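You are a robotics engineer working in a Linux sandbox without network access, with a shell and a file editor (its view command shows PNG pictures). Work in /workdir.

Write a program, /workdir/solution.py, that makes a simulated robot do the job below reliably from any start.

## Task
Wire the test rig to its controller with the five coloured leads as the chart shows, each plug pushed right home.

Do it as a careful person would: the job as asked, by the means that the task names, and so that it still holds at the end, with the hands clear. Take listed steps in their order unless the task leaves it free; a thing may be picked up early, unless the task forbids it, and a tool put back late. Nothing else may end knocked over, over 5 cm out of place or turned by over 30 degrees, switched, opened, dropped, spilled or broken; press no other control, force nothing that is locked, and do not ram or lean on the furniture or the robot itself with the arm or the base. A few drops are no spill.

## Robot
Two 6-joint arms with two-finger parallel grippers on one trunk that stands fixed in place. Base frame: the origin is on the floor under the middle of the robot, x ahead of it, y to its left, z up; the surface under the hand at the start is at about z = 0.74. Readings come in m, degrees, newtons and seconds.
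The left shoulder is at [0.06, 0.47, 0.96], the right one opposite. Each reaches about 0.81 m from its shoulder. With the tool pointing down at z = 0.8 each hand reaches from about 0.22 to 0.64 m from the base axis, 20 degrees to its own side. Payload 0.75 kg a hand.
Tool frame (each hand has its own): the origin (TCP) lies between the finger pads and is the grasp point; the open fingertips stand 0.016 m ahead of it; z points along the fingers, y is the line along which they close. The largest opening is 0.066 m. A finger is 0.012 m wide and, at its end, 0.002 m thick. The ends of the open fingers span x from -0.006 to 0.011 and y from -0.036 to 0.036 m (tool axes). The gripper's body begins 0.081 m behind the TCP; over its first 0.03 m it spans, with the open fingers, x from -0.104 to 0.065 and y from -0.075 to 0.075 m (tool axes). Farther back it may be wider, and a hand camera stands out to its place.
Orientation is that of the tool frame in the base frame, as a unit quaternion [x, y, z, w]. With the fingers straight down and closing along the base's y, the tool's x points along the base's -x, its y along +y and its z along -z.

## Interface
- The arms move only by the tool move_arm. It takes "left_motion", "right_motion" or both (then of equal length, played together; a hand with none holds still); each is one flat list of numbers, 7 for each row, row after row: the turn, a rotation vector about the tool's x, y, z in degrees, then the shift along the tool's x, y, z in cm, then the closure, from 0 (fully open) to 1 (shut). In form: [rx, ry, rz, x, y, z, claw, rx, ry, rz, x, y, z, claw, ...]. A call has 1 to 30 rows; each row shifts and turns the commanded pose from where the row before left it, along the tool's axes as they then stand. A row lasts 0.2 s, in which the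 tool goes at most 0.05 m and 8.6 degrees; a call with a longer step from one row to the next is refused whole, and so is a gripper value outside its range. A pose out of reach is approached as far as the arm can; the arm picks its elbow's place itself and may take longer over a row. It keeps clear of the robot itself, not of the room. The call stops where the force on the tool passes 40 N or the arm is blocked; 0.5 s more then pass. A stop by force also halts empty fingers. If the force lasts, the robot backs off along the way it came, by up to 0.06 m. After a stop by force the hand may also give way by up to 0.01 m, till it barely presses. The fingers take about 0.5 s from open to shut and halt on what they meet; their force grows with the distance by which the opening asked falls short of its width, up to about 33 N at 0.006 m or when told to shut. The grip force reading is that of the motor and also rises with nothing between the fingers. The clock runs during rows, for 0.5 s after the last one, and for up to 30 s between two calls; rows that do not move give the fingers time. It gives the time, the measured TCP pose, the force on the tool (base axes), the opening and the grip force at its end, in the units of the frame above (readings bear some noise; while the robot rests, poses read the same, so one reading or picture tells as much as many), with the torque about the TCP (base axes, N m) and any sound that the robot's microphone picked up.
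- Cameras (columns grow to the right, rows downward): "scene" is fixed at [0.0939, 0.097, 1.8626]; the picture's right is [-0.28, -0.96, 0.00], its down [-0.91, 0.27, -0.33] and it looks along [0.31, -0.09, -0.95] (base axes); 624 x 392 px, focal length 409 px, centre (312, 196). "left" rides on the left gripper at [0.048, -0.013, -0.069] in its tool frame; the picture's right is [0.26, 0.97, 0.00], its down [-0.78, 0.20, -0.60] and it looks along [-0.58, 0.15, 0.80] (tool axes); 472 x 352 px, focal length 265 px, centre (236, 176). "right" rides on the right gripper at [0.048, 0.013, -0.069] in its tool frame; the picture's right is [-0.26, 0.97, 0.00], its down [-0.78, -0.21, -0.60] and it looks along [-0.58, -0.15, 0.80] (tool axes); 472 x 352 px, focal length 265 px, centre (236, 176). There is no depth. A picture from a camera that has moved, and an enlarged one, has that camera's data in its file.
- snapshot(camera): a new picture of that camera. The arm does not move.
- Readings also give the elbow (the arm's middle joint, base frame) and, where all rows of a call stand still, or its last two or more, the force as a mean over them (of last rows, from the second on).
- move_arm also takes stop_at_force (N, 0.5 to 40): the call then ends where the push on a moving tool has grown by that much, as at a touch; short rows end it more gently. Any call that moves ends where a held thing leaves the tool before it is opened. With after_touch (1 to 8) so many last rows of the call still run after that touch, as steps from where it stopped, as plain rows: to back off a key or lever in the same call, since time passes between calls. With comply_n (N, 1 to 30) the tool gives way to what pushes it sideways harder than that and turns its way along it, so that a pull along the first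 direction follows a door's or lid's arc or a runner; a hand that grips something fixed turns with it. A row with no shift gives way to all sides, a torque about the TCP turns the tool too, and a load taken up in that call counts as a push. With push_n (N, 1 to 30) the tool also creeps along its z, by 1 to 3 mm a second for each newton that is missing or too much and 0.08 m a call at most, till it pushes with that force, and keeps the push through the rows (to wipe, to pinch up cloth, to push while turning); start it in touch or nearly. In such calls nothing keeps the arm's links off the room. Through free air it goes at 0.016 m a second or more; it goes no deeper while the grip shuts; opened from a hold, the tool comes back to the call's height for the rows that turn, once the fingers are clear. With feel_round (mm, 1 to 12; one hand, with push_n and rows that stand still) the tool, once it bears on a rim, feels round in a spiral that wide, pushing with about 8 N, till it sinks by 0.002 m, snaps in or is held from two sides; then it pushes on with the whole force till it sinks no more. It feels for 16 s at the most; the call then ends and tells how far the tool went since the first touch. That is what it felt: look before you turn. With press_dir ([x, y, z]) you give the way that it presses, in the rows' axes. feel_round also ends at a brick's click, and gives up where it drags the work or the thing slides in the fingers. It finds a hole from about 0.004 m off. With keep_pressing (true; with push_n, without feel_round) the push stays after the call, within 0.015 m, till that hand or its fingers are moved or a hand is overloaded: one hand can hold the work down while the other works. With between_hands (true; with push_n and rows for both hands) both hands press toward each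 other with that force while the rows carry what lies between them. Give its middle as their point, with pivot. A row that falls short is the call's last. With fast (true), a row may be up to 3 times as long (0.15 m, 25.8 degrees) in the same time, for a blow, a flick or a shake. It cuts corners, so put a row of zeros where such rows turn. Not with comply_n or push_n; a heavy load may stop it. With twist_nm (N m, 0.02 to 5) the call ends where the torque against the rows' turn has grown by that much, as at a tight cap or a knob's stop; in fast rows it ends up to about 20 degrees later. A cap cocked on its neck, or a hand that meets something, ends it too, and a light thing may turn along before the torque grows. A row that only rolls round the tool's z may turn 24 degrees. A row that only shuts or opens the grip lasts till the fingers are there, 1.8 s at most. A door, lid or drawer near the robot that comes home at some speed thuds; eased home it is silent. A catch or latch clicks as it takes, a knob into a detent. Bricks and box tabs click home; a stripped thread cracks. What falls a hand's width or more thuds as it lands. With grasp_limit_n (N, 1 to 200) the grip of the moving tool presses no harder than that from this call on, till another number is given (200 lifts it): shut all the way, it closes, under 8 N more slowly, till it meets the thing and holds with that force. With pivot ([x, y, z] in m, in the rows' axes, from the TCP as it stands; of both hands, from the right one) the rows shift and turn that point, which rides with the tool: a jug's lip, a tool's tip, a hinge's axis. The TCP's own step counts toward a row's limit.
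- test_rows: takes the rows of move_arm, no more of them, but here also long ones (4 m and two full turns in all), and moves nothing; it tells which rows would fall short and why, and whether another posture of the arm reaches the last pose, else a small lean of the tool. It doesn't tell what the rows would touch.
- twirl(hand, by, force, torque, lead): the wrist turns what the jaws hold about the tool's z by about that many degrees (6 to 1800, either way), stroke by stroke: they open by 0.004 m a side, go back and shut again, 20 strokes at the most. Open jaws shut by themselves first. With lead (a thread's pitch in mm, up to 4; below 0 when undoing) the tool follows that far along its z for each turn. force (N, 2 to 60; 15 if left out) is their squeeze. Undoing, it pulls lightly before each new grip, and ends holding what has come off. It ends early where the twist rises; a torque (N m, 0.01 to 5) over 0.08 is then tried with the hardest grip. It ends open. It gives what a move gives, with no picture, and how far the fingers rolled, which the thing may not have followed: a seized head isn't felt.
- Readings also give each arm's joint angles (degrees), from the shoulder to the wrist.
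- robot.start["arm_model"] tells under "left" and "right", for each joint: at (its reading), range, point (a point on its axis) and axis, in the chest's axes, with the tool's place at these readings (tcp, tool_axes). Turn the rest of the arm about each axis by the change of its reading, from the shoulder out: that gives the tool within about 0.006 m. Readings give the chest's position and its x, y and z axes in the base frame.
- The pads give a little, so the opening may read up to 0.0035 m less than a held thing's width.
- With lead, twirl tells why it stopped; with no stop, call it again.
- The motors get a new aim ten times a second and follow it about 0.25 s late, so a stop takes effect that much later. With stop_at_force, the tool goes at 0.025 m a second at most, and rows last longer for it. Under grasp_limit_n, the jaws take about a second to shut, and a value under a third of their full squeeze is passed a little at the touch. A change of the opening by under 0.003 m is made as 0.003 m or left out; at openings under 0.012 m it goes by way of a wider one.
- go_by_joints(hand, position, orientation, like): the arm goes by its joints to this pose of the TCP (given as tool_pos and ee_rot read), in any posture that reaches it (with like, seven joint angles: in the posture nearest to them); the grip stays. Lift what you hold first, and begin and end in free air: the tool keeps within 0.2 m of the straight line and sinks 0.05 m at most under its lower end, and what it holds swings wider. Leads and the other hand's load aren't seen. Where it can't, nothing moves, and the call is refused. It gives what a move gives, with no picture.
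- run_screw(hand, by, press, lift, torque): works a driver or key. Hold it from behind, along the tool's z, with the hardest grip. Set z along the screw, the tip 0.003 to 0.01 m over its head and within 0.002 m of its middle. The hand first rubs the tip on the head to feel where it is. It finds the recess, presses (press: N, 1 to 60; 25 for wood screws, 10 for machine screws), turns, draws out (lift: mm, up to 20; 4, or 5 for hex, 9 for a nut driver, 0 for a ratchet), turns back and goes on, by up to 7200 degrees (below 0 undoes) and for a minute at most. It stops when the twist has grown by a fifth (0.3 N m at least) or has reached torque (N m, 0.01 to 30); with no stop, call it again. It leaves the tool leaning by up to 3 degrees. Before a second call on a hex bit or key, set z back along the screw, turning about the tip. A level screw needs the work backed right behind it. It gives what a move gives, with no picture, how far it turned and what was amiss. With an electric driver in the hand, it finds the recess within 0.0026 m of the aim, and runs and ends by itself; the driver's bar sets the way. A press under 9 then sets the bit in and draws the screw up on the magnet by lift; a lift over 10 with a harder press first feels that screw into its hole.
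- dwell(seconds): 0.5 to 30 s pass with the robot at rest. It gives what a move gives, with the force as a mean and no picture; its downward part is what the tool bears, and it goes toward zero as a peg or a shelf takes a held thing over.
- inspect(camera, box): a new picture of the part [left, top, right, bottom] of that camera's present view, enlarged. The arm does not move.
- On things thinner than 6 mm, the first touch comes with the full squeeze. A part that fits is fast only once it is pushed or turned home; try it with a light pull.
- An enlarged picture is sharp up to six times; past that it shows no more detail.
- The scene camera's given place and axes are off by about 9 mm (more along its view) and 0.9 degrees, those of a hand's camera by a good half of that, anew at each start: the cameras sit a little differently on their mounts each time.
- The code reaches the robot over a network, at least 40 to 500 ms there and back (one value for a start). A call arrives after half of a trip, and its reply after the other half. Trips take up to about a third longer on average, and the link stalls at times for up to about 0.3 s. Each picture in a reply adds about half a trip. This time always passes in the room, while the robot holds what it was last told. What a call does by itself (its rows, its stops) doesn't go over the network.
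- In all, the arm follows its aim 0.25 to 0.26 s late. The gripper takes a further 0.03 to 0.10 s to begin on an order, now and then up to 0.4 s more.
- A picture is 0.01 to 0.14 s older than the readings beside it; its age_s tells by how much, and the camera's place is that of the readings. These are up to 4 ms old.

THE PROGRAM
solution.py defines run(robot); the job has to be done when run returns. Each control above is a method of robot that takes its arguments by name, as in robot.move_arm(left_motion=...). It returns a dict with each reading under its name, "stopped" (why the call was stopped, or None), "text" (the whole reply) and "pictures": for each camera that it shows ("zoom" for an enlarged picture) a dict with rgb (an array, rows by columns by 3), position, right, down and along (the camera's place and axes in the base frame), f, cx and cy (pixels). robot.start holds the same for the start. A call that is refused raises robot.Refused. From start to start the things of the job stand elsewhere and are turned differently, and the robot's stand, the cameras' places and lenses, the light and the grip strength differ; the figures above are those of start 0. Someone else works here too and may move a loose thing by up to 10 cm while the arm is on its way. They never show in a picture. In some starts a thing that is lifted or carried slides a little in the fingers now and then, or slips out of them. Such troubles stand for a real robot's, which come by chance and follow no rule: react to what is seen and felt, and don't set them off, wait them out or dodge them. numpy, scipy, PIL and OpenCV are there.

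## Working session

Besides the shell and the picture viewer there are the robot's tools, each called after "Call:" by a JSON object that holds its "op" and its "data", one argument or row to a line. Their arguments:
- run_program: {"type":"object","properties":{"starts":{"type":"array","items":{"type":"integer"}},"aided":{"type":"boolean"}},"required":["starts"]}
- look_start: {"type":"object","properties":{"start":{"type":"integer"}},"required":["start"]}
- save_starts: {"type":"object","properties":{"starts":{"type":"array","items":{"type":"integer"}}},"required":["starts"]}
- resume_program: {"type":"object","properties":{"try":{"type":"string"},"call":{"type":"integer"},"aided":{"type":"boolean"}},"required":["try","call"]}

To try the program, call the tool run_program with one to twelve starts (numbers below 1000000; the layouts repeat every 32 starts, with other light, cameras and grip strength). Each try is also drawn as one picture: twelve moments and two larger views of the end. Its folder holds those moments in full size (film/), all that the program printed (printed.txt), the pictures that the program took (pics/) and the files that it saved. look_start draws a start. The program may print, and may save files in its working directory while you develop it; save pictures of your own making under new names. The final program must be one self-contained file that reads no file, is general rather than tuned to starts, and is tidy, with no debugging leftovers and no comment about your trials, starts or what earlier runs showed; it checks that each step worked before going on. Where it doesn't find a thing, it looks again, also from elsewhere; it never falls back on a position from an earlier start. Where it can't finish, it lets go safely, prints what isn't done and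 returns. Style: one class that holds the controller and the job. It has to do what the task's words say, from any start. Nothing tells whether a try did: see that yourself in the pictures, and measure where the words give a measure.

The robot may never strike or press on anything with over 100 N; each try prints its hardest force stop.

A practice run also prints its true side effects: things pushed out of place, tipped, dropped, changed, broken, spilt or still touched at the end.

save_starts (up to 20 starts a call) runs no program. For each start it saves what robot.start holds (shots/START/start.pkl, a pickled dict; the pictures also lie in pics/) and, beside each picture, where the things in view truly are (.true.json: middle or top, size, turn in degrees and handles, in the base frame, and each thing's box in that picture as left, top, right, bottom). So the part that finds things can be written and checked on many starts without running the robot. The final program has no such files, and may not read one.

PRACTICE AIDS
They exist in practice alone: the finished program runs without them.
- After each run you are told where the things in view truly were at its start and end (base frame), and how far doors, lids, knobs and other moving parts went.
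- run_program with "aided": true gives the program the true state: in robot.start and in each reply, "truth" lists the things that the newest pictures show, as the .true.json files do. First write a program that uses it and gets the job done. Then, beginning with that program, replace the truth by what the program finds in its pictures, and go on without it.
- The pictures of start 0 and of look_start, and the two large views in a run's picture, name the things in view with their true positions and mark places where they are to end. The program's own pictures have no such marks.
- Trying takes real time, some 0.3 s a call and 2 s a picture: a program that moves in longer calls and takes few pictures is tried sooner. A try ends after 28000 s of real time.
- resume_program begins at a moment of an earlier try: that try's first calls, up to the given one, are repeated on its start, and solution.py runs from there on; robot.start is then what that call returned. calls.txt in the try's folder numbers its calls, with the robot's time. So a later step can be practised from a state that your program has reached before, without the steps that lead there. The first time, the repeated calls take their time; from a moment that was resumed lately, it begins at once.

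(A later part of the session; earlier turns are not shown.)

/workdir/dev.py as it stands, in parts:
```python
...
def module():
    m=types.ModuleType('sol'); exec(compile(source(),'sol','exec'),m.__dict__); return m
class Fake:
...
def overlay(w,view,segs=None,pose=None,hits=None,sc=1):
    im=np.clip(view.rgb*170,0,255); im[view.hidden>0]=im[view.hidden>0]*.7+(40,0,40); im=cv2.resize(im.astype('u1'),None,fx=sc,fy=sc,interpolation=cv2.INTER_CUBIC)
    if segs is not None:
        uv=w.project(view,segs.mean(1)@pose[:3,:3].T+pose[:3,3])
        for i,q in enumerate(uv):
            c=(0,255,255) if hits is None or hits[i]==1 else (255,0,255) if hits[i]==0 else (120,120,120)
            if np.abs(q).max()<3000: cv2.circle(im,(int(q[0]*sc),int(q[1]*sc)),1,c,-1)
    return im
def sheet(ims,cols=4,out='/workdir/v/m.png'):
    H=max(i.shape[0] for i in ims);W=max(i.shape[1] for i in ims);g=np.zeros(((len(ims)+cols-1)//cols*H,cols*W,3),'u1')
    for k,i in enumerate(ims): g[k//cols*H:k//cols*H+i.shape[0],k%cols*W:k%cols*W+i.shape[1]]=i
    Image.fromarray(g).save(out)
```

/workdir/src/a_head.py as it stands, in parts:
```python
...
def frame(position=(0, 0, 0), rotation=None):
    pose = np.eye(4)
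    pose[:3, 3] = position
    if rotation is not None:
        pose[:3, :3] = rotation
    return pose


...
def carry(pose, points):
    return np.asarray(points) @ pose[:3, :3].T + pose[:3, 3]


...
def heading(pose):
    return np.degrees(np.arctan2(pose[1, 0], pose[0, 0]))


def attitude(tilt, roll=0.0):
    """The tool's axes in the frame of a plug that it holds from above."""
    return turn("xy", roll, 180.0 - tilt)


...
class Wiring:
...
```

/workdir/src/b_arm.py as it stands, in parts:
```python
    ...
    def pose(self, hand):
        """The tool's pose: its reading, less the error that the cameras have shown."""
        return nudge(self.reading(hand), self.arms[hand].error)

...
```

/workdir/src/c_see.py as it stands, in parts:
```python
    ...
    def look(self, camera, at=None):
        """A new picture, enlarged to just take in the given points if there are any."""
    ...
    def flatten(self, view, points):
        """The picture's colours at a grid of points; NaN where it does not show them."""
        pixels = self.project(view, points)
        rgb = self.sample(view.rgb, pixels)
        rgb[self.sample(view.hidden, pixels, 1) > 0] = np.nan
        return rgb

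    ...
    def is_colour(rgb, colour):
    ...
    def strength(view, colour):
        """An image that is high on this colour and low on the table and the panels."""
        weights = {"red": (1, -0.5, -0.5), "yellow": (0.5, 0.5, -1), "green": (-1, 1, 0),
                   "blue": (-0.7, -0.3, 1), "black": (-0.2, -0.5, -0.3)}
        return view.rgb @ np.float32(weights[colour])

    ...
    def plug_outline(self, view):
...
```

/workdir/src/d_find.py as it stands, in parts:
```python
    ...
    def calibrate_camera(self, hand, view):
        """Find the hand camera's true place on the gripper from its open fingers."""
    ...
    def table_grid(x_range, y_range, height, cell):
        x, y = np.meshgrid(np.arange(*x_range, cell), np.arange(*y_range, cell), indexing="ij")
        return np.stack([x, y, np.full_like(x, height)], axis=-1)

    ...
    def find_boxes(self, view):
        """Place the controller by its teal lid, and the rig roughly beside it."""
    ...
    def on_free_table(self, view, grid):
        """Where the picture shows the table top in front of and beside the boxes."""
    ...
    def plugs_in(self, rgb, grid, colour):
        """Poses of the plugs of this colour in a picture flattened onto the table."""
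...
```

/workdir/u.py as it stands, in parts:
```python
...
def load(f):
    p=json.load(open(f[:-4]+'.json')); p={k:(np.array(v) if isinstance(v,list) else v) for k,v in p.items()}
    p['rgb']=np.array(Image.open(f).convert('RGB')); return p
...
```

```bash
cd /workdir; cat src/c_see.py src/d_find.py; cat dev.py
```

```text
    # -------------------------------------------------------------- pictures

    @staticmethod
    def view_of(picture):
        """A picture with its camera, coloured so that the table and panels read 1, 1, 1."""
        axes = np.column_stack([picture["right"], picture["down"], picture["along"]])
        rgb = picture["rgb"].astype(np.float32) + 1
        pixels = rgb[::4, ::4].reshape(-1, 3)
        pale = pixels[pixels.min(axis=1) > 0.55 * pixels.max(axis=1)]
        level = pale.mean(axis=1)
        white = np.median(pale[level > 0.65 * np.percentile(level, 90)], axis=0)
        return SimpleNamespace(
            rgb=cv2.GaussianBlur(rgb / white, (0, 0), 0.7), hidden=np.zeros(rgb.shape[:2], np.uint8),
            pose=frame(picture["position"], Rotation.from_matrix(axes).as_matrix()),
            focal=picture["f"], centre=np.array([picture["cx"], picture["cy"]]),
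            size=np.array(rgb.shape[1::-1]))

    def look(self, camera, at=None):
        """A new picture, enlarged to just take in the given points if there are any."""
        arm = self.arms.get(camera)
        lens = SimpleNamespace(**vars(arm.lens if arm else self.scene))
        if arm:
            lens.pose = self.pose(camera) @ arm.mount
        if at is None:
            view = self.view_of(self.robot.snapshot(camera=camera)["pictures"][camera])
        else:
            pixels = np.clip(self.project(lens, at), 0, lens.size)
            half = lens.size * np.clip((np.ptp(pixels, axis=0) / lens.size).max(), 0.2, 1) / 2
            middle = np.clip((pixels.min(axis=0) + pixels.max(axis=0)) / 2, half, lens.size - half)
            box = [int(round(value)) for value in (*(middle - half), *(middle + half))]
            view = self.view_of(self.robot.inspect(camera=camera, box=box)["pictures"]["zoom"])
        if arm:
            view.pose = lens.pose
            self.hide_fingers(view, self.pose(camera), self.opening(camera))
        return view

    @staticmethod
    def project(view, points):
        local = carry(inverse(view.pose), points)
        return view.centre + view.focal * local[..., :2] / np.maximum(local[..., 2:], 1e-3)

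    @staticmethod
    def sample(image, pixels, outside=np.nan):
        grid = np.clip(pixels - 0.5, -9, 9999).astype(np.float32).reshape(len(pixels), -1, 2)
        values = cv2.remap(image, grid, None, cv2.INTER_LINEAR, borderValue=(outside,) * 4)
        return values.reshape(pixels.shape[:-1] + image.shape[2:])

    def hide(self, view, corners, margin=0.0):
        """Mark a convex solid as something that the picture cannot see past."""
        hull = cv2.convexHull(np.clip(self.project(view, corners), -9999, 9999).astype(np.int32))
        cv2.fillConvexPoly(view.hidden, hull, 1)
        cv2.polylines(view.hidden, [hull], True, 1, 1 + int(2 * margin * view.focal))

    @staticmethod
    def finger(corners, side, opening):
        return (np.array(corners) + (0, opening / 2, 0)) * (1, side, 1)

    def hide_fingers(self, view, tool, opening):
        for side in (-1, 1):
            corners = self.finger((TIP_BACK, TIP_OUTER, TIP_FRONT, *KNUCKLE), side, opening)
            self.hide(view, carry(tool, corners), margin=0.007)

    def flatten(self, view, points):
        """The picture's colours at a grid of points; NaN where it does not show them."""
        pixels = self.project(view, points)
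        rgb = self.sample(view.rgb, pixels)
        rgb[self.sample(view.hidden, pixels, 1) > 0] = np.nan
        return rgb

    @staticmethod
    def is_colour(rgb, colour):
        red, green, blue = np.moveaxis(np.log(rgb + 0.05), -1, 0)
        if colour == "black":
            return (rgb.max(axis=-1) < 0.5) & (np.ptp([red, green, blue], axis=0) < 0.45)
        if colour == "red":
            return (red - green > 0.55) & (green - blue < 0.3)
        if colour == "yellow":
            return (green - blue > 0.45) & (red - green > -0.1)
        if colour == "green":
            return (green - red > 0.4) & (green - blue > 0.12)
        return (blue - red > 0.65) & (blue - green > 0.35)

    @staticmethod
    def strength(view, colour):
        """An image that is high on this colour and low on the table and the panels."""
        weights = {"red": (1, -0.5, -0.5), "yellow": (0.5, 0.5, -1), "green": (-1, 1, 0),
                   "blue": (-0.7, -0.3, 1), "black": (-0.2, -0.5, -0.3)}
        return view.rgb @ np.float32(weights[colour])

    def fit(self, view, image, outline, prior, spread, start=None, reach=0.03, contrast=0.03):
        """Fit a thing's outline to the edges where the image falls off.

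        outline(pose) gives short segments in the thing's frame, clockwise in the
        picture.  spread is how far the pose may be off the prior, along (m) and
        about (degrees) its own axes; reach is the angle within which edges are
        sought at first.  Returns the pose and, for each segment, whether an edge
        lies on it (1), none does (0) or it is out of sight (NaN).
        """
        pose = prior if start is None else start
        stiffness = 1 / np.r_[spread[:3], np.radians(spread[3:])] ** 2
        noise = 0.25 + view.focal / 2000
        for radius in np.geomspace(max(reach * view.focal, 4 * noise), 4 * noise, 6):
            segments = outline(pose)
            points = segments.mean(axis=1)
            ends = self.project(view, carry(pose, segments))
            along = ends[:, 1] - ends[:, 0]
            normals = along[:, ::-1] * (1, -1) / (norm(along, axis=1)[:, None] + 1e-9)
            pixels = self.project(view, carry(pose, points))
            edges, found, seen = self.find_edges(view, image, pixels, normals, radius, contrast)
            for _ in range(3):
                local = carry(inverse(view.pose) @ pose, points)
                misses = np.sum((self.project(view, carry(pose, points)) - edges) * normals, axis=1)
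                slope = np.c_[normals, -np.sum(normals * local[:, :2], axis=1) / local[:, 2]]
                slope = (slope * view.focal / local[:, 2:]) @ view.pose[:3, :3].T @ pose[:3, :3]
                jacobian = np.c_[slope, np.cross(points, slope)]
                weights = found / (1 + (3 * misses / radius) ** 2) / (radius / 2) ** 2
                drift = (gap(pose, prior).reshape(2, 3) @ pose[:3, :3]).ravel()
                step = np.linalg.solve((jacobian.T * weights) @ jacobian + np.diag(stiffness),
                                       -jacobian.T @ (weights * misses) - stiffness * drift)
                pose = nudge(pose, (step.reshape(2, 3) @ pose[:3, :3].T).ravel())
        return pose, np.where(seen, found & (np.abs(misses) < 2.5 * noise), np.nan)

    def find_edges(self, view, image, pixels, normals, radius, contrast):
        """The steepest fall of the image along each normal, within the radius."""
        offsets = np.arange(-np.ceil(radius) - 1.5, np.ceil(radius) + 2, 0.5)
        lines = pixels[:, None] + offsets[:, None] * normals[:, None]
        profile = self.sample(image, lines)
        profile[self.sample(view.hidden, lines, 1) > 0] = np.nan
        fall = np.nan_to_num(profile[:, :-4] - profile[:, 4:])
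        offsets = offsets[2:-2]
        best = 1 + np.argmax((fall * np.exp(-0.5 * (offsets / radius) ** 2))[:, 1:-1], axis=1)
        before, peak, after = (fall[np.arange(len(fall)), best + k] for k in (-1, 0, 1))
        fine = np.clip((before - after) / np.minimum(2 * (before + after - 2 * peak), -1e-6), -1, 1)
        edges = pixels + (offsets[best] + fine / 2)[:, None] * normals
        middle = profile.shape[1] // 2
        seen = ~np.isnan(profile[:, middle - 4:middle + 5]).any(axis=1)
        return edges, (peak > contrast) & (before != 0) & (after != 0), seen

    def best_fit(self, view, image, outline, prior, spread, shifts, **options):
        """The fit with the most edges, from starts shifted along the prior's axes."""
        fits = [self.fit(view, image, outline, prior, spread, prior @ frame(shift), **options)
                for shift in shifts]
        return max(fits, key=lambda fit: np.nansum(fit[1]))

    @staticmethod
    def split(start, end, count):
        points = np.linspace(start, end, count + 1)
        return np.stack([points[:-1], points[1:]], axis=1)

    @staticmethod
    def ring(x, radius, count):
        """Points round the x axis, clockwise when seen along it."""
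        angles = (np.arange(count) + 0.5) * 2 * np.pi / count
        return np.c_[np.full(count, x), radius * np.cos(angles), radius * np.sin(angles)]

    def circle(self, centre, radius, count):
        points = self.ring(0.0, radius / np.cos(np.pi / count), count) + centre
        return np.stack([points, np.roll(points, -1, axis=0)], axis=1)

    def plug_solids(self):
        corner = 1 / np.cos(np.pi / 8)
        body = [(0.0, PLUG_RADIUS), (-PLUG_BODY, PLUG_RADIUS), (-PLUG_BODY - 0.003, 0.005)]
        sleeve = [(-PLUG_BODY - 0.003, 0.0045), (-PLUG_LENGTH, 0.0028)]
        return (np.vstack([self.ring(x, radius * corner, 8) for x, radius in body]),
                np.vstack([self.ring(x, radius, 16) for x, radius in sleeve]))

    def plug_outline(self, view):
        solids = self.plug_solids()

        def outline(pose):
            pixels = [self.project(view, carry(pose, solid)).astype(np.float32) for solid in solids]
            hulls = [cv2.convexHull(own, returnPoints=False)[:, 0] for own in pixels]
            segments = []
            for own, other in ((0, 1), (1, 0)):
                for a, b in zip(hulls[own], np.roll(hulls[own], -1)):
                    if max(solids[own][[a, b], 0]) < -PLUG_LENGTH + 0.001:
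                        continue
                    count = int(norm(pixels[own][a] - pixels[own][b]) / view.focal / 0.011 + 0.5)
                    pieces = self.split(solids[own][a], solids[own][b], count)
                    middles = self.split(pixels[own][a], pixels[own][b], count).mean(axis=1)
                    cover = pixels[other][hulls[other]]
                    segments += [piece for piece, middle in zip(pieces, middles.tolist())
                                 if cv2.pointPolygonTest(cover, middle, True) < -1]
            return np.array(segments or np.zeros((1, 2, 3)))
        return outline

    # --------------------------------------------------------------- finding

    def calibrate_camera(self, hand, view):
        """Find the hand camera's true place on the gripper from its open fingers."""
        segments = []
        for side in (-1, 1):
            back, outer, front, ridge_back, ridge_front = self.finger(
                (TIP_BACK, TIP_OUTER, TIP_FRONT, RIDGE_BACK, RIDGE_FRONT), side, self.opening(hand))
            lines = [self.split(outer, ridge_back, 20)[1:], self.split(front, back, 10)[2:-2],
                     self.split(ridge_front, front, 20)[:-1]]
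            segments.append(np.vstack(lines)[:, ::side])
        segments = np.vstack(segments)
        view.hidden[:] = 0
        shifts = np.mgrid[-2:3, -2:3, -2:3].reshape(3, -1).T * 0.006
        tool, hits = self.best_fit(view, self.strength(view, "black"), lambda pose: segments,
                                   self.pose(hand), [0.008] * 3 + [0.3] * 3,
                                   shifts[norm(shifts, axis=1) < 0.0125], reach=0.06)
        if np.nanmean(hits) < 0.75:
            raise Setback(f"the {hand} camera does not show its fingers clearly")
        self.arms[hand].mount = inverse(tool) @ view.pose

    @staticmethod
    def table_grid(x_range, y_range, height, cell):
        x, y = np.meshgrid(np.arange(*x_range, cell), np.arange(*y_range, cell), indexing="ij")
        return np.stack([x, y, np.full_like(x, height)], axis=-1)

    @staticmethod
    def blobs(mask, width, bridge=1):
        """The parts of a mask that are at least so many cells wide, largest first."""
        mask = mask.astype(np.uint8)
        for kind, size in ((cv2.MORPH_CLOSE, bridge), (cv2.MORPH_OPEN, width)):
            mask = cv2.morphologyEx(mask, kind, cv2.getStructuringElement(cv2.MORPH_ELLIPSE, (size, size)))
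        count, labels, stats, _ = cv2.connectedComponentsWithStats(mask)
        return [labels == k for k in sorted(range(1, count), key=lambda k: -stats[k, 4])]

    def find_boxes(self, view):
        """Place the controller by its teal lid, and the rig roughly beside it."""
        box, cell = self.boxes["right"], 0.002
        grid = self.table_grid((0.3, 0.95), (-0.7, 0.7), TABLE + box.height, cell)
        red, green, blue = np.moveaxis(self.flatten(view, grid), -1, 0)
        teal = (blue > 1.35 * red) & (green > 1.2 * red) & (green < 0.7)
        for lid in self.blobs(teal, 15, bridge=9)[:3]:
            points = grid[lid][:, :2]
            far = [points[points[:, 1] == y, 0].max() for y in np.unique(points[:, 1])]
            across = np.unique(points[:, 1])
            if not (0.9 < np.ptp(across) / box.width < 1.2 and 0.85 < lid.sum() * cell ** 2 / box.width / box.depth < 1.3):
                continue
            yaw = -np.degrees(np.arctan(np.polyfit(across[25:-25], far[25:-25], 1)[0]))
            local = points @ turn("z", yaw)[:2, :2]
            low, high = np.percentile(local, [1, 99], axis=0)
            # The box's teal flank shows on the side toward the camera, so the other side counts.
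            seen_from_left = view.pose[1, 3] > points[:, 1].mean()
            middle = low[1] + 0.49 * box.width if seen_from_left else high[1] - 0.49 * box.width
            box.pose = turn("z", yaw) @ frame((high[0] - 0.99 * box.depth, middle, TABLE))
            self.boxes["left"].pose = box.pose @ frame((0, BOX_SPACING, 0))
            return
        raise Setback("the controller is not in sight")

    def socket(self, hand, index):
        box = self.boxes[hand]
        return box.pose @ frame((0, box.sockets[index], box.socket_height))

    def fit_panel(self, hand, view, index, spread):
        """A socket's pose, from the outlines of all the sockets in the picture."""
        box = self.boxes[hand]
        centres = [(0, y - box.sockets[index], 0) for y in box.sockets]
        segments = np.vstack([self.circle(centre, DISC_RADIUS, 32) for centre in centres])
        steps = np.arange(-3, 4) * spread / 3
        pose, hits = self.best_fit(view, self.strength(view, "black"), lambda pose: segments,
                                   self.socket(hand, index), [spread] * 3 + [5] * 3,
                                   [(0, y, z) for y in steps for z in steps], reach=0.04)
        hits = hits.reshape(len(centres), -1)
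        if np.sum(np.nansum(hits, axis=1) > 16) < 2 or np.nanmean(hits) < 0.7:
            return None
        # The red and black sockets tell the row's sockets from one another.
        colours = self.flatten(view, carry(pose, [self.ring(0, 0.007, 12) + centre for centre in centres]))
        for k, rgb in enumerate(colours):
            rgb = rgb[~np.isnan(rgb[:, 0])]
            if len(rgb) > 5:
                looks = [np.mean(self.is_colour(rgb, colour)) > 0.5 for colour in ("red", "black")]
                if looks[0] != (k == 0) or (k == 1 and not looks[1]):
                    return None
        return pose

    def on_free_table(self, view, grid):
        """Where the picture shows the table top in front of and beside the boxes."""
        mask = SimpleNamespace(**{**vars(view), "hidden": np.zeros_like(view.hidden)})
        for box in self.boxes.values():
            corners = [(x, y * box.width / 2, z) for x in (0.004, box.depth + 0.1) for y in (-1, 1)
                       for z in (0, box.height)]
            self.hide(mask, carry(box.pose, corners))
        return self.sample(mask.hidden, self.project(view, grid), 1) == 0

    def plugs_in(self, rgb, grid, colour):
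        """Poses of the plugs of this colour in a picture flattened onto the table."""
        cell = grid[1, 0, 0] - grid[0, 0, 0]
        mask = self.is_colour(rgb, colour)
        plugs = []
        for blob in self.blobs(mask, int(0.0105 / cell) | 1)[:8]:
            if not 0.0002 < blob.sum() * cell ** 2 < 0.0012:
                continue
            middle = grid[blob].mean(axis=0)
            offsets = grid[..., :2] - middle[:2]
            _, axes = np.linalg.eigh(np.cov(offsets[blob].T))
            along, across = offsets @ axes[:, 1], offsets @ axes[:, 0]
            near = mask & (np.abs(across) < 0.012) & (np.abs(np.abs(along) - 0.034) < 0.014)
            sign = -np.sign(along[near].sum() + 1e-9)
            around = (np.abs(across) > 0.013) & (norm(offsets, axis=-1) < 0.022)
            if mask[around].mean() < 0.3:
                yaw = np.degrees(np.arctan2(*(sign * axes[::-1, 1])))
                plugs.append(frame(middle) @ turn("z", yaw) @ frame((0.0155, 0, 0)))
        return plugs

import importlib,types,glob,pickle,sys,os,time,json
import numpy as np,cv2
from PIL import Image
np.set_printoptions(precision=4,suppress=True,linewidth=170)
def source(): return ''.join(open(f).read() for f in sorted(glob.glob('/workdir/src/[a-y]_*.py')))
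def module():
    m=types.ModuleType('sol'); exec(compile(source(),'sol','exec'),m.__dict__); return m
class Fake:
    def __init__(s,start): s.start=start; s.pic=None
    def snapshot(s,camera): return {'pictures':{camera:s.pic}}
    def inspect(s,camera,box): return {'pictures':{'zoom':s.pic}}
def overlay(w,view,segs=None,pose=None,hits=None,sc=1):
    im=np.clip(view.rgb*170,0,255); im[view.hidden>0]=im[view.hidden>0]*.7+(40,0,40); im=cv2.resize(im.astype('u1'),None,fx=sc,fy=sc,interpolation=cv2.INTER_CUBIC)
    if segs is not None:
        uv=w.project(view,segs.mean(1)@pose[:3,:3].T+pose[:3,3])
        for i,q in enumerate(uv):
            c=(0,255,255) if hits is None or hits[i]==1 else (255,0,255) if hits[i]==0 else (120,120,120)
            if np.abs(q).max()<3000: cv2.circle(im,(int(q[0]*sc),int(q[1]*sc)),1,c,-1)
    return im
def sheet(ims,cols=4,out='/workdir/v/m.png'):
    H=max(i.shape[0] for i in ims);W=max(i.shape[1] for i in ims);g=np.zeros(((len(ims)+cols-1)//cols*H,cols*W,3),'u1')
    for k,i in enumerate(ims): g[k//cols*H:k//cols*H+i.shape[0],k%cols*W:k%cols*W+i.shape[1]]=i
    Image.fromarray(g).save(out)
```

```bash
cd /workdir; cat base.py u.py t1.py; cat solution.py | tail -60; cat runs/008_start0/printed.txt | head -30
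```

```text
import numpy as np, cv2, pickle, time
from scipy.spatial.transform import Rotation as Rot
np.set_printoptions(precision=4,suppress=True,linewidth=160)
def frame(yaw,tilt,roll=0):
    """fingers down, tool -x toward yaw, then tilted so that the fingers point toward yaw"""
    R0=np.diag([-1.,1,-1])
    return (Rot.from_euler('z',yaw,degrees=True)*Rot.from_euler('x',roll,degrees=True)*Rot.from_euler('y',-tilt,degrees=True)).as_matrix()@R0
class B:
    def __init__(s,robot):
        s.r=robot; s.st=robot.start; s.claw={'left':0.,'right':0.}; s.log=[]
    def pose(s,h):
        return np.array(s.st[h+'_tool_pos']),Rot.from_quat(s.st[h+'_ee_rot']).as_matrix()
    def take(s,r,tag=''):
        if 'left_tool_pos' in r: s.st=r
        s.log.append((tag,r)); return r
    def rows(s,h,p,R,n=None,step=0.035,turn=7):
        p0,R0=s.pose(h)
        rv=Rot.from_matrix(R0.T@R).as_rotvec()
        if n is None: n=int(max(1,np.ceil(np.linalg.norm(p-p0)/step),np.ceil(np.degrees(np.linalg.norm(rv))/turn)))
        out=[];Rk=R0
        for k in range(n):
            out+=list(np.degrees(rv/n))+list(100*Rk.T@(p-p0)/n)+[s.claw[h]]
            Rk=Rk@Rot.from_rotvec(rv/n).as_matrix()
        return [float(x) for x in out]
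    def go(s,h,p,R,**kw):
        p=np.array(p,float)
        r=s.take(s.r.move_arm(**{h+'_motion':s.rows(h,p,R,kw.pop('n',None))},**kw),'go')
        q,Q=s.pose(h)
        print('go',h,p,'err mm',np.round(1000*(q-p),1),'rot',np.round(np.degrees(Rot.from_matrix(Q@R.T).as_rotvec()),1),'F',r[h+'_ft_force'],r['stopped'],'t',r['time_s'],list(r.get('pictures',{})))
        return r
    def save(s):
        pickle.dump(s.log,open('log.pkl','wb'))
import json,numpy as np,cv2,pickle
from PIL import Image
np.set_printoptions(precision=4,suppress=True,linewidth=160)
def load(f):
    p=json.load(open(f[:-4]+'.json')); p={k:(np.array(v) if isinstance(v,list) else v) for k,v in p.items()}
    p['rgb']=np.array(Image.open(f).convert('RGB')); return p
def ray(p,u,v):
    d=p['along']+p['right']*(u-p['cx'])/p['f']+p['down']*(v-p['cy'])/p['f']; return p['position'],d/np.linalg.norm(d)
def tri(rs):
    A=sum(np.eye(3)-np.outer(d,d) for o,d in rs); b=sum((np.eye(3)-np.outer(d,d))@o for o,d in rs); return np.linalg.solve(A,b)
def hit(r,ax,val):
    o,d=r; return o+d*(val-o[ax])/d[ax]
def proj(p,P):
    P=np.asarray(P)-p['position']; d=P@p['along']; return np.stack([p['cx']+p['f']*(P@p['right'])/d,p['cy']+p['f']*(P@p['down'])/d],-1)
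from dev import *
S=module();lay=pickle.load(open('lay.pkl','rb'))
bad=0
for s in range(32):
    st=pickle.load(open(f'shots/{s}/start.pkl','rb'));w=S.Wiring(Fake(st));out=[]
    for h in S.SIDE:
        w.robot.pic=st['pictures'][h];v=w.look(h);t=time.time()
        try: w.calibrate_camera(h,v); out.append((w.arms[h].mount[:3,3]*1000).round(1))
        except S.Setback as e: out.append('fail')
    try: w.find_boxes(w.scene);b=w.boxes['right'].pose;out.append(((b[:2,3]-lay[s]+[0,.17])*1000).round(0));out.append(round(S.heading(b),1))
    except S.Setback: out.append('nobox')
    print(s,*out,round(time.time()-t,2))
import numpy as np, cv2, pickle, time
from scipy.spatial.transform import Rotation as Rot
np.set_printoptions(precision=4,suppress=True,linewidth=160)
def frame(yaw,tilt,roll=0):
    """fingers down, tool -x toward yaw, then tilted so that the fingers point toward yaw"""
    R0=np.diag([-1.,1,-1])
    return (Rot.from_euler('z',yaw,degrees=True)*Rot.from_euler('x',roll,degrees=True)*Rot.from_euler('y',-tilt,degrees=True)).as_matrix()@R0
class B:
    def __init__(s,robot):
        s.r=robot; s.st=robot.start; s.claw={'left':0.,'right':0.}; s.log=[]
    def pose(s,h):
        return np.array(s.st[h+'_tool_pos']),Rot.from_quat(s.st[h+'_ee_rot']).as_matrix()
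    def take(s,r,tag=''):
        if 'left_tool_pos' in r: s.st=r
        s.log.append((tag,r)); return r
    def rows(s,h,p,R,n=None,step=0.035,turn=7):
        p0,R0=s.pose(h)
        rv=Rot.from_matrix(R0.T@R).as_rotvec()
        if n is None: n=int(max(1,np.ceil(np.linalg.norm(p-p0)/step),np.ceil(np.degrees(np.linalg.norm(rv))/turn)))
        out=[];Rk=R0
        for k in range(n):
            out+=list(np.degrees(rv/n))+list(100*Rk.T@(p-p0)/n)+[s.claw[h]]
            Rk=Rk@Rot.from_rotvec(rv/n).as_matrix()
        return [float(x) for x in out]
    def go(s,h,p,R,**kw):
        p=np.array(p,float)
        r=s.take(s.r.move_arm(**{h+'_motion':s.rows(h,p,R,kw.pop('n',None))},**kw),'go')
        q,Q=s.pose(h)
        print('go',h,p,'err mm',np.round(1000*(q-p),1),'rot',np.round(np.degrees(Rot.from_matrix(Q@R.T).as_rotvec()),1),'F',r[h+'_ft_force'],r['stopped'],'t',r['time_s'],list(r.get('pictures',{})))
        return r
    def save(s):
        pickle.dump(s.log,open('log.pkl','wb'))
import io,contextlib
def run(robot):
    b=B(robot); pics=[]
    def go(h,p,R):
        with contextlib.redirect_stdout(io.StringIO()): r=b.go(h,p,R)
        if r['stopped']: print(h,p,r['stopped'])
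    def pic(tag,h,box=None):
        r=robot.snapshot(camera=h) if box is None else robot.inspect(camera=h,box=box)
        pics.append(dict(tag=tag,cam=h,pic=list(r['pictures'].values())[0],st={k:v for k,v in b.st.items() if k not in('pictures','truth','text')},truth=r.get('truth')))
        return pics[-1]['pic']
    def zoom(tag,h,X,w):
        c=pic('wide',h); P=np.array(X)-c['position']; d=P@c['along']; u=c['cx']+c['f']*P@c['right']/d; v=c['cy']+c['f']*P@c['down']/d
        u=float(np.clip(u,w,472-w)); v=float(np.clip(v,w*.746,352-w*.746))
        pic(tag,h,[int(u-w),int(v-w*.746),int(u+w),int(v+w*.746)])
    go('left',[0.4,0.35,0.9],frame(0,0))
    go('left',[0.43,0.45,0.795],frame(0,0)); zoom('red','left',[0.4,0.445,0.748],95)
    go('left',[0.39,0.27,0.795],frame(0,0)); zoom('green','left',[0.363,0.264,0.748],95)
    for y in (0.41,0.38,0.345,0.30,0.255,0.22,0.18,0.105):
        go('left',[0.49,y,0.86],frame(0,25)); pic('rig','left')
    for y in (0.105,0.255,0.345,0.41):
        go('left',[0.51,y,0.80],frame(0,25)); pic('rig','left',[118,60,354,236])
    go('left',[0.35,0.35,0.95],frame(0,0))
    for y in (-0.08,-0.13,-0.17,-0.23,-0.29):
        go('right',[0.49,y,0.86],frame(0,25)); pic('ctl','right')
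    for y in (-0.295,-0.175,-0.095):
        go('right',[0.51,y,0.80],frame(0,25)); pic('ctl','right',[118,60,354,236])
    pickle.dump(dict(start={k:v for k,v in robot.start.items()},pics=pics),open('data.pkl','wb'))
```

View /workdir/start0/pics/000_scene.png

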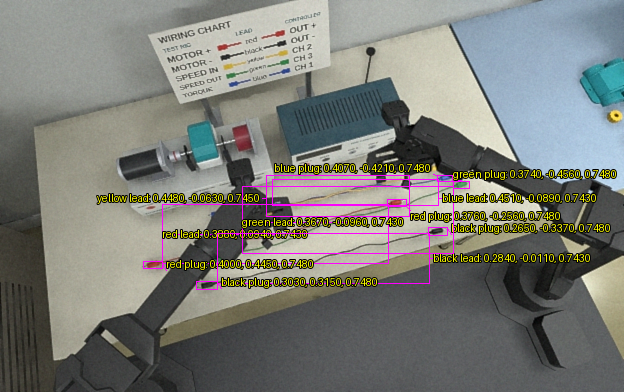

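```bash
cd /workdir; python3 -c "
import pickle,numpy as np
for f in ['runs/006_start0','runs/006_start14','runs/008_start0']:
    d=pickle.load(open(f+'/data.pkl','rb'))
    print(f,[(i,p['tag'],p['cam']) for i,p in enumerate(d['pics'])])
d=pickle.load(open('runs/006_start0/data.pkl','rb'))
print(d['pics'][0]['truth'])
print(d['start'].keys())
print(d['start']['text'][:1500])
"; cat shots/0/pics/*scene*.true.json | head -c 2500
```

```text
runs/006_start0 [(0, 'scene', 'scene'), (1, 'tile', 'scene'), (2, 'tile', 'scene'), (3, 'over', 'left'), (4, 'over', 'left'), (5, 'near', 'left'), (6, 'near', 'left'), (7, 'near', 'left'), (8, 'plug', 'left'), (9, 'plug', 'left'), (10, 'over', 'right'), (11, 'over', 'right'), (12, 'near', 'right'), (13, 'near', 'right'), (14, 'near', 'right'), (15, 'plug', 'right'), (16, 'plug', 'right')]
runs/006_start14 [(0, 'scene', 'scene'), (1, 'tile', 'scene'), (2, 'tile', 'scene'), (3, 'over', 'left'), (4, 'over', 'left'), (5, 'near', 'left'), (6, 'near', 'left'), (7, 'near', 'left'), (8, 'plug', 'left'), (9, 'plug', 'left'), (10, 'over', 'right'), (11, 'over', 'right'), (12, 'near', 'right'), (13, 'near', 'right'), (14, 'near', 'right'), (15, 'plug', 'right'), (16, 'plug', 'right')]
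runs/008_start0 [(0, 'wide', 'left'), (1, 'red', 'left'), (2, 'wide', 'left'), (3, 'green', 'left'), (4, 'rig', 'left'), (5, 'rig', 'left'), (6, 'rig', 'left'), (7, 'rig', 'left'), (8, 'rig', 'left'), (9, 'rig', 'left'), (10, 'rig', 'left'), (11, 'rig', 'left'), (12, 'rig', 'left'), (13, 'rig', 'left'), (14, 'rig', 'left'), (15, 'rig', 'left'), (16, 'ctl', 'right'), (17, 'ctl', 'right'), (18, 'ctl', 'right'), (19, 'ctl', 'right'), (20, 'ctl', 'right'), (21, 'ctl', 'right'), (22, 'ctl', 'right'), (23, 'ctl', 'right')]
[{'name': 'red lead', 'centre': [0.388, 0.094, 0.743], 'corners': [[0.399, 0.419, 0.748], [0.377, -0.23, 0.748], [0.377, -0.23, 0.748], [0.399, 0.419, 0.748]], 'top_z': 0.748}, {'name': 'red plug', 'centre': [0.4, 0.445, 0.748], 'size': [0.016, 0.016, 0.055], 'yaw': -1.0, 'tilt': 90, 'foot_top_z': [0.739, 0.756]}, {'name': 'red plug', 'centre': [0.376, -0.256, 0.748], 'size': [0.016, 0.016, 0.055], 'yaw': -1.0, 'tilt': 90, 'foot_top_z': [0.739, 0.756]}, {'name': 'black lead', 'centre': [0.284, -0.011, 0.743], 'corners': [[0.301, 0.289, 0.748], [0.266, -0.312, 0.748], [0.266, -0.312, 0.748], [0.301, 0.289, 0.748]], 'top_z': 0.748}, {'name': 'black plug', 'centre': [0.303, 0.315, 0.748], 'size': [0.016, 0.016, 0.055], 'yaw': -2.0, 'tilt': 90, 'foot_top_z': [0.739, 0.756]}, {'name': 'black plug', 'centre': [0.265, -0.337, 0.748], 'size': [0.016, 0.016, 0.055], 'yaw': -2.0, 'tilt': 90, 'foot_top_z': [0.739, 0.756]}, {'name': 'yellow lead', 'centre': [0.448, -0.063, 0.745], 'corners': [[0.451, 0.238, 0.748], [0.451, 0.238, 0.748], [0.445, -0.364, 0.748], [0.445, -0.364, 0.748]], 'top_z': 0.748}, {'name': 'yellow plug', 'centre': [0.45, 0.261, 0.748], 'size': [0.016, 0.016, 0.05], 'yaw': 2.0, 'tilt': 90, 'foot_top_z': [0.739, 0.757]}, {'name': 'yellow plug', 'centre':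 [0.445, -0.387, 0.748], 'size': [0.016, 0.016, 0.05], 'yaw': 179.0, 'tilt': 90, 'foot_top_z': [0.738, 0.758]}, {'name': 'green lead', 'centre': [0.367, -0.096, 0.743], 'corners': [[0.364, 0.241, 0.748], [0.364, 0.241, 0.748], [0.374, -0.433, 0.748], [0.374, -0.433, 0.748]], 'top_z': 0.748}, {'name': 'green plug', 'centre': [0.363, 0.264, 0.748], 'size': [0.016, 0.016, 0.05], 'yaw': 2.0, 'tilt': 90, 'foot_top_z': [0.739, 0.756]}, {'name': 'green plug', 'centre': [0.374, -0.456, 0.748], 'size': [0.016, 0.016, 0.05], 'yaw': 2.0, 'tilt': 90, 'foot_top_z': [0.739, 0.756]}, {'name': 'blue lead', 'centre': [0.451, -0.089, 0.743], 'corners': [[0.487, 0.222, 0.748], [0.409, -0.398, 0.748], [0.409, -0.398, 0.748], [0.487, 0.222, 0.748]], 'top_z': 0.748}, {'name': 'blue plug', 'centre': [0.49, 0.245, 0.748], 'size': [0.016, 0.016, 0.05], 'yaw': -6.0, 'tilt': 90, 'foot_top_z': [0.739, 0.756]}, {'name': 'blue plug', 'centre': [0.407, -0.421, 0.748], 'size': [0.016, 0.016, 0.05], 'yaw': 177.0, 'tilt': 90, 'foot_top_z': [0.738, 0.758]}]
dict_keys(['stopped', 'text', 'time_s', 'left_tool_pos', 'left_ee_rot', 'left_ft_force', 'left_moment', 'left_opening', 'left_gripper_force', 'left_joint angles', 'left_elbow', 'right_tool_pos', 'right_ee_rot', 'right_ft_force', 'right_moment', 'right_opening', 'right_gripper_force', 'right_joint angles', 'right_elbow', 'chest position', 'chest axes', 'truth', 'pictures', 'arm_model'])
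time_s: 0.0
left_tool_pos: [0.3295, 0.1309, 1.0297]
left_ee_rot: [0.0, 1.0, 0.005, -0.004]
left_ft_force: [-0.6, -1.1, 1.5]
left_moment: [0.02, 0.02, -0.06]
left_opening: 0.066
left_gripper_force: 0.1
left_joint angles: [51.5, 15.2, 0.0, 75.8, 0.0, 89.9, 51.5]
left_elbow: [0.145, 0.3637, 1.234]
right_tool_pos: [0.3694, -0.1966, 1.0301]
right_ee_rot: [-0.001, 1.0, -0.004, -0.004]
right_ft_force: [-0.2, 0.1, -1.4]
right_moment: [0.05, -0.02, -0.01]
right_opening: 0.066
right_gripper_force: 0.0
right_joint angles: [41.5, 11.0, 0.0, 81.5, 0.0, 88.2, 41.4]
right_elbow: [0.147, -0.3933, 1.2428]
chest position: [-0.0002, -0.0, 0.96]
chest axes: [[1.0, 0.0, 0.0], [0.0, 1.0, 0.0], [0.0, 0.0, 1.0]]
{"time_s": 0.0, "things": [{"name": "red lead", "centre": [0.388, 0.094, 0.743], "corners": [[0.399, 0.419, 0.748], [0.377, -0.23, 0.748], [0.377, -0.23, 0.748], [0.399, 0.419, 0.748]], "top_z": 0.748, "box": [162, 204, 388, 263]}, {"name": "red plug", "centre": [0.4, 0.445, 0.748], "size": [0.016, 0.016, 0.055], "yaw": -1.0, "tilt": 90, "foot_top_z": [0.739, 0.756], "box": [143, 261, 162, 268]}, {"name": "red plug", "centre": [0.376, -0.256, 0.748], "size": [0.016, 0.016, 0.055], "yaw": -1.0, "tilt": 90, "foot_top_z": [0.739, 0.756], "box": [387, 199, 406, 206]}, {"name": "black lead", "centre": [0.284, -0.011, 0.743], "corners": [[0.301, 0.289, 0.748], [0.266, -0.312, 0.748], [0.266, -0.312, 0.748], [0.301, 0.289, 0.748]], "top_z": 0.748, "box": [217, 233, 429, 283]}, {"name": "black plug", "centre": [0.303, 0.315, 0.748], "size": [0.016, 0.016, 0.055], "yaw": -2.0, "tilt": 90, "foot_top_z": [0.739, 0.756], "box": [196, 281, 217, 289]}, {"name": "black plug", "centre": [0.265, -0.337, 0.748], "size": [0.016, 0.016, 0.055], "yaw": -2.0, "tilt": 90, "foot_top_z": [0.739, 0.756], "box":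 [428, 227, 447, 235]}, {"name": "yellow lead", "centre": [0.448, -0.063, 0.745], "corners": [[0.451, 0.238, 0.748], [0.451, 0.238, 0.748], [0.445, -0.364, 0.748], [0.445, -0.364, 0.748]], "top_z": 0.748, "box": [266, 175, 409, 216]}, {"name": "yellow plug", "centre": [0.45, 0.261, 0.748], "size": [0.016, 0.016, 0.05], "yaw": 2.0, "tilt": 90, "foot_top_z": [0.739, 0.757]}, {"name": "yellow plug", "centre": [0.445, -0.387, 0.748], "size": [0.016, 0.016, 0.05], "yaw": 179.0, "tilt": 90, "foot_top_z": [0.738, 0.758]}, {"name": "green lead", "centre": [0.367, -0.096, 0.743], "corners": [[0.364, 0.241, 0.748], [0.364, 0.241, 0.748], [0.374, -0.433, 0.748], [0.374, -0.433, 0.748]], "top_z": 0.748, "box": [242, 186, 453, 253]}, {"name": "green plug", "centre": [0.363, 0.264, 0.748], "size": [0.016, 0.016, 0.05], "yaw": 2.0, "tilt": 90, "foot_top_z": [0.739, 0.756]}, {"name": "green plug", "centre": [0.374, -0.456, 0.748], "size": [0.016, 0.016, 0.05], "yaw": 2.0, "tilt": 90, "foot_top_z": [0.739, 0.756], "box": [453, 181, 469, 188]}, {"name": "blue lead", "centre": [0.451, -0.089, 0.743], "corners": [[0.487, 0.222, 0.748], [0.409, -0.398, 0.748], [0.409, -0.398, 0.748], [0.487, 0.222, 0.748]], "top_z": 0.748, "box": [272, 179, 438, 205]}, {"name": "blue plug", "centre": [0.49, 0.245, 0.748], "size": [0.016, 0.016, 0.05], "yaw": -6.0, "tilt": 90, "foot_top_z": [0.739, 0.756]}, {"name
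```

```bash
cd /workdir; cat > t2.py <<'E'
from dev import *
S=module()
def setup(f):
    d=pickle.load(open(f+'/data.pkl','rb')); w=S.Wiring(Fake(d['start']))
    for h in S.SIDE:
        w.robot.pic=d['start']['pictures'][h]; w.calibrate_camera(h,w.look(h))
    return d,w
def get(w,p):
    w.state=p['st']; w.robot.pic=p['pic']; return w.look(p['cam'])
if __name__=='__main__':
    print(np.abs(S.attitude(25,10)[:3,:3]-__import__('base').frame(0,25,10)).max())
    ims=[]
    for f in ['runs/006_start0','runs/006_start14']:
        d,w=setup(f); v=get(w,d['pics'][0]); w.find_boxes(v)
        tr=[t for t in d['start']['truth'] if 'plug' in t['name']]
        grid=w.table_grid((0.15,0.6),(-0.62,0.62),S.TABLE+.0075,0.001)
        rgb=np.full(grid.shape,np.nan,np.float32)
        for p in d['pics'][1:3]:
            v=get(w,p); r=w.flatten(v,grid); r[~w.on_free_table(v,grid)]=np.nan; m=np.isnan(rgb); rgb[m]=r[m]
        im=np.clip(np.nan_to_num(rgb)*170,0,255).astype('u1'); im2=im.copy()
        for c,col in zip(S.PIN,[(255,0,0),(255,0,255),(255,255,0),(0,255,0),(0,0,255)]):
            im2[w.is_colour(rgb,c)]=col
            t=time.time();P=w.plugs_in(rgb,grid,c)
            print(c,[(p[:2,3].round(3),round(S.heading(p))) for p in P],[x['centre'][:2] for x in tr if c in x['name']],round(time.time()-t,2))
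        ims+=[im[::-1,::-1],im2[::-1,::-1]]
    sheet(ims,1)
E
python3 t2.py
```

```text
1.1102230246251565e-16
red [(array([ 0.376, -0.251]), -91), (array([0.397, 0.475]), 86)] [[0.4, 0.445], [0.376, -0.256]] 0.05
black [(array([ 0.264, -0.333]), -93), (array([0.301, 0.344]), 86)] [[0.303, 0.315], [0.265, -0.337]] 0.09
yellow [(array([ 0.445, -0.384]), -89), (array([0.447, 0.293]), 91)] [[0.45, 0.261], [0.445, -0.387]] 0.04
green [(array([ 0.376, -0.454]), -88), (array([0.36 , 0.296]), 92)] [[0.363, 0.264], [0.374, -0.456]] 0.04
blue [(array([0.489, 0.277]), 83), (array([ 0.408, -0.418]), -91)] [[0.49, 0.245], [0.407, -0.421]] 0.04
red [(array([0.386, 0.432]), 92), (array([ 0.454, -0.294]), -87)] [[0.415, 0.42], [0.467, -0.279]] 0.04
black [(array([0.204, 0.173]), 99), (array([0.594, 0.432]), -93), (array([ 0.324, -0.495]), -78)] [[0.231, 0.163], [0.334, -0.48]] 0.09
yellow [(array([0.439, 0.192]), 89), (array([ 0.418, -0.484]), -90)] [[0.463, 0.179], [0.429, -0.464]] 0.04
green [(array([0.3  , 0.329]), 88), (array([ 0.282, -0.424]), -90)] [[0.327, 0.316], [0.295, -0.403]] 0.04
blue [(array([0.416, 0.281]), 82), (array([ 0.351, -0.422]), -95)] [[0.44, 0.267], [0.365, -0.402]] 0.04
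```

View /workdir/v/m.png

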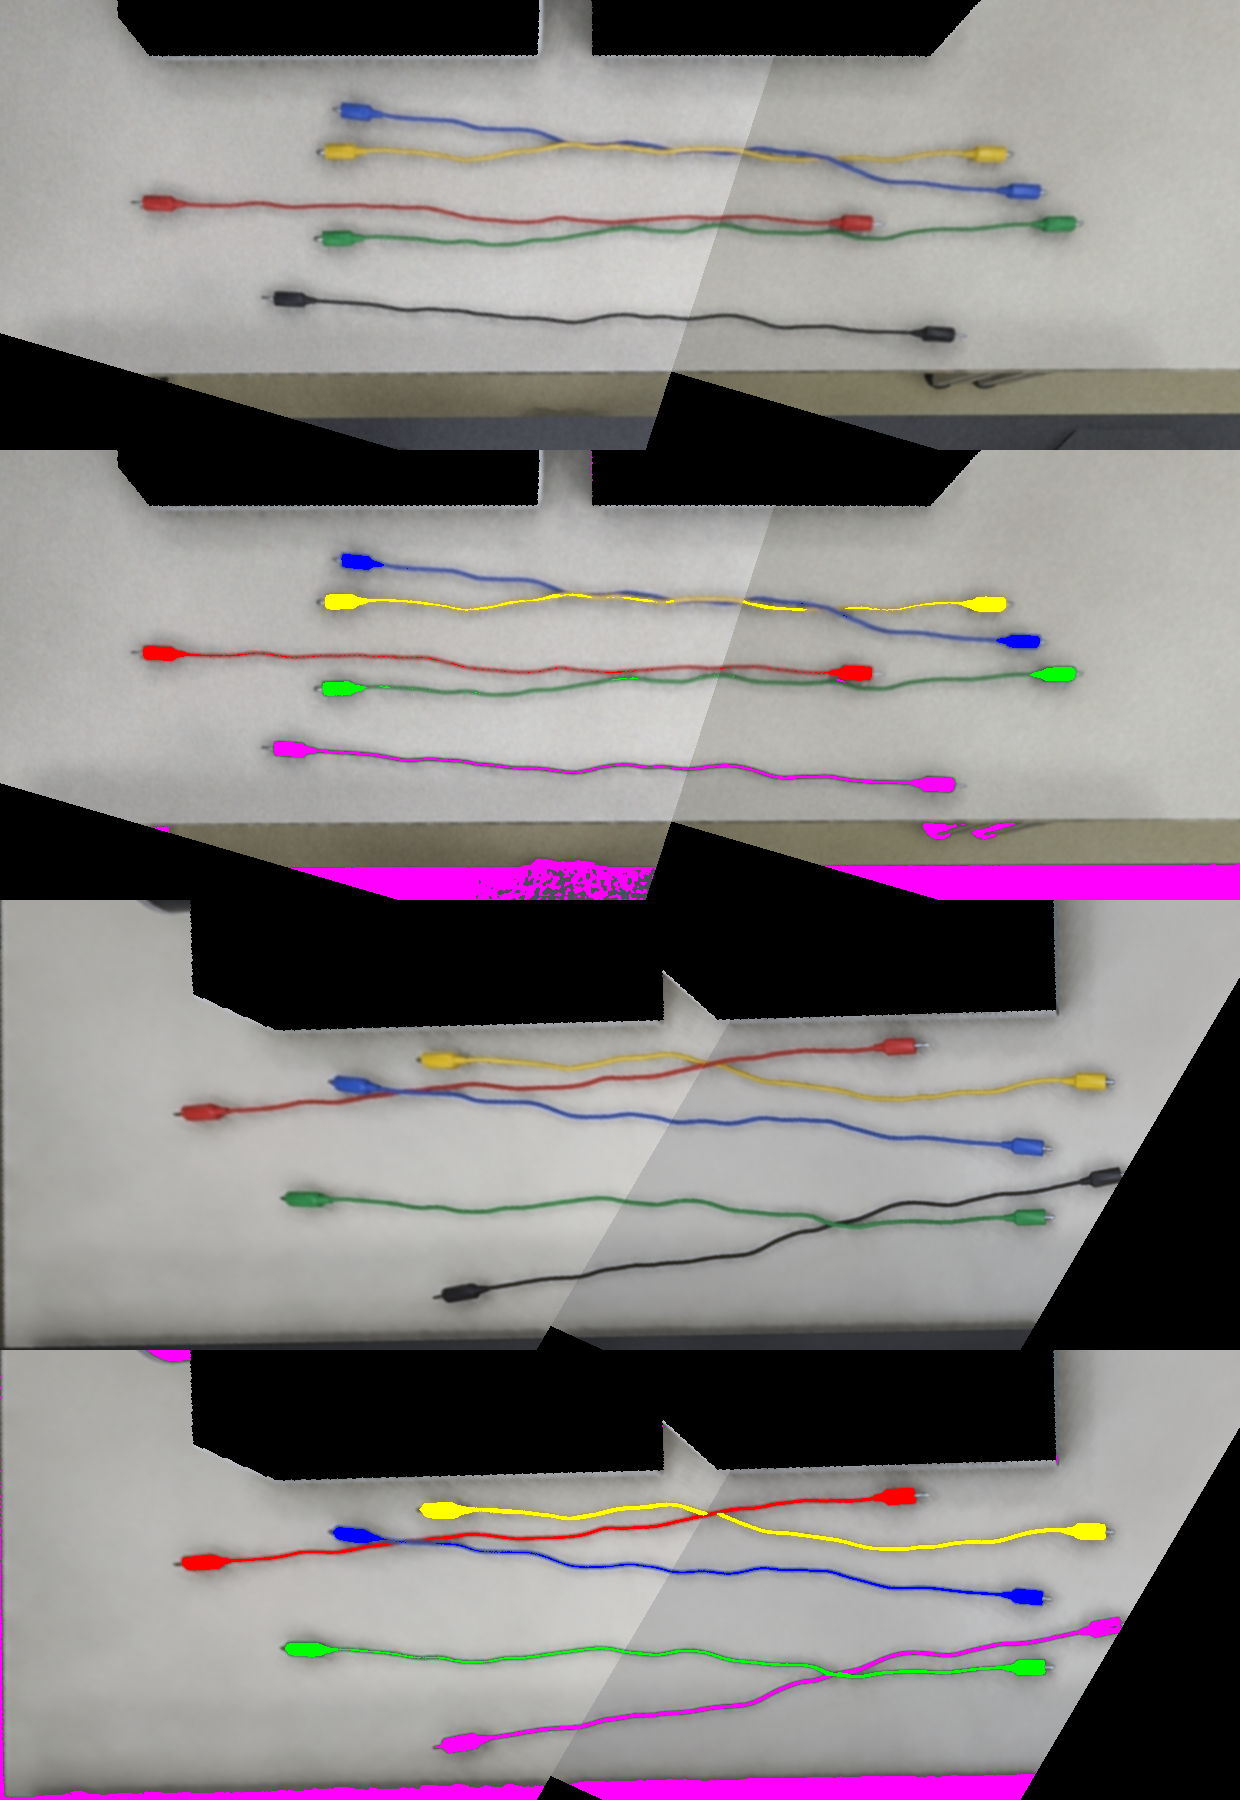

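```bash
cd /workdir; cat > t3.py <<'E'
from t2 import *
ims=[]
for f in ['runs/006_start0','runs/006_start14']:
    d,w=setup(f); v=get(w,d['pics'][0]); w.find_boxes(v)
    tr=[t for t in d['start']['truth'] if 'plug' in t['name']]
    for p in d['pics']:
        if p['tag']!='plug': continue
        v=get(w,p); T=w.pose(p['cam'])
        grid=w.table_grid((T[0,3]-.12,T[0,3]+.12),(T[1,3]-.12,T[1,3]+.12),S.TABLE+.0075,0.001)
        rgb=w.flatten(v,grid); im=None
        for c in S.PIN:
            for P in w.plugs_in(rgb,grid,c):
                t=time.time();o=w.plug_outline(v)
                Q,h=w.fit(v,w.strength(v,c),o,P,[.01,.01,.01,20,3,15],reach=.04)
                near=min([x['centre'] for x in tr if c in x['name']],key=lambda x:np.linalg.norm(x-Q[:3,3]))
                print(p['cam'],c,P[:3,3],round(S.heading(P)),'->',Q[:3,3],round(S.heading(Q),1),'hits',np.nansum(h),np.sum(h==0),np.isnan(h).sum(),'err',(S.carry(Q,[(S.PIN[c]-.041)/2,0,0])-near)*1000,round(time.time()-t,2))
                a=overlay(w,v,o(Q),Q,h); im=a if im is None else np.where((a!=overlay(w,v)).any(-1,keepdims=True),a,im)
        ims.append(overlay(w,v) if im is None else im)
sheet(ims,4)
E
python3 t3.py
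```

```text
left black [0.2985 0.3279 0.7475] 94 -> [0.2986 0.3303 0.7434] 88.3 hits 54.0 12 0 err [-4.7898  1.8535 -4.6287] 0.01
left black [0.3078 0.2844 0.7475] -90 -> [0.3139 0.2822 0.7588] -96.5 hits 25.0 5 23 err [ 12.4006 -19.3741  10.5596] 0.01
left yellow [0.4458 0.2768 0.7475] 94 -> [0.4468 0.2797 0.7426] 92.4 hits 67.0 0 0 err [-2.5481  2.6751 -5.3089] 0.01
left green [0.3573 0.2777 0.7475] 97 -> [0.3573 0.28   0.7441] 92.3 hits 61.0 4 0 err [-5.091   0.0251 -3.3863] 0.01
left blue [0.4848 0.2357 0.7475] -97 -> [0.4867 0.2343 0.7448] -96.1 hits 48.0 8 28 err [-1.6279  5.2375 -3.8183] 0.01
right black [ 0.265  -0.3608  0.7475] -95 -> [ 0.2657 -0.3636  0.7473] -91.1 hits 59.0 3 0 err [  0.9242 -13.1449  -0.8199] 0.01Traceback (most recent call last):
  File "/workdir/t3.py", line 17, in <module>
    a=overlay(w,v,o(Q),Q,h); im=a if im is None else np.where((a!=overlay(w,v)).any(-1,keepdims=True),a,im)
  File "/workdir/dev.py", line 17, in overlay
    c=(0,255,255) if hits is None or hits[i]==1 else (255,0,255) if hits[i]==0 else (120,120,120)
                                     ~~~~^^^
IndexError: index 62 is out of bounds for axis 0 with size 62
```

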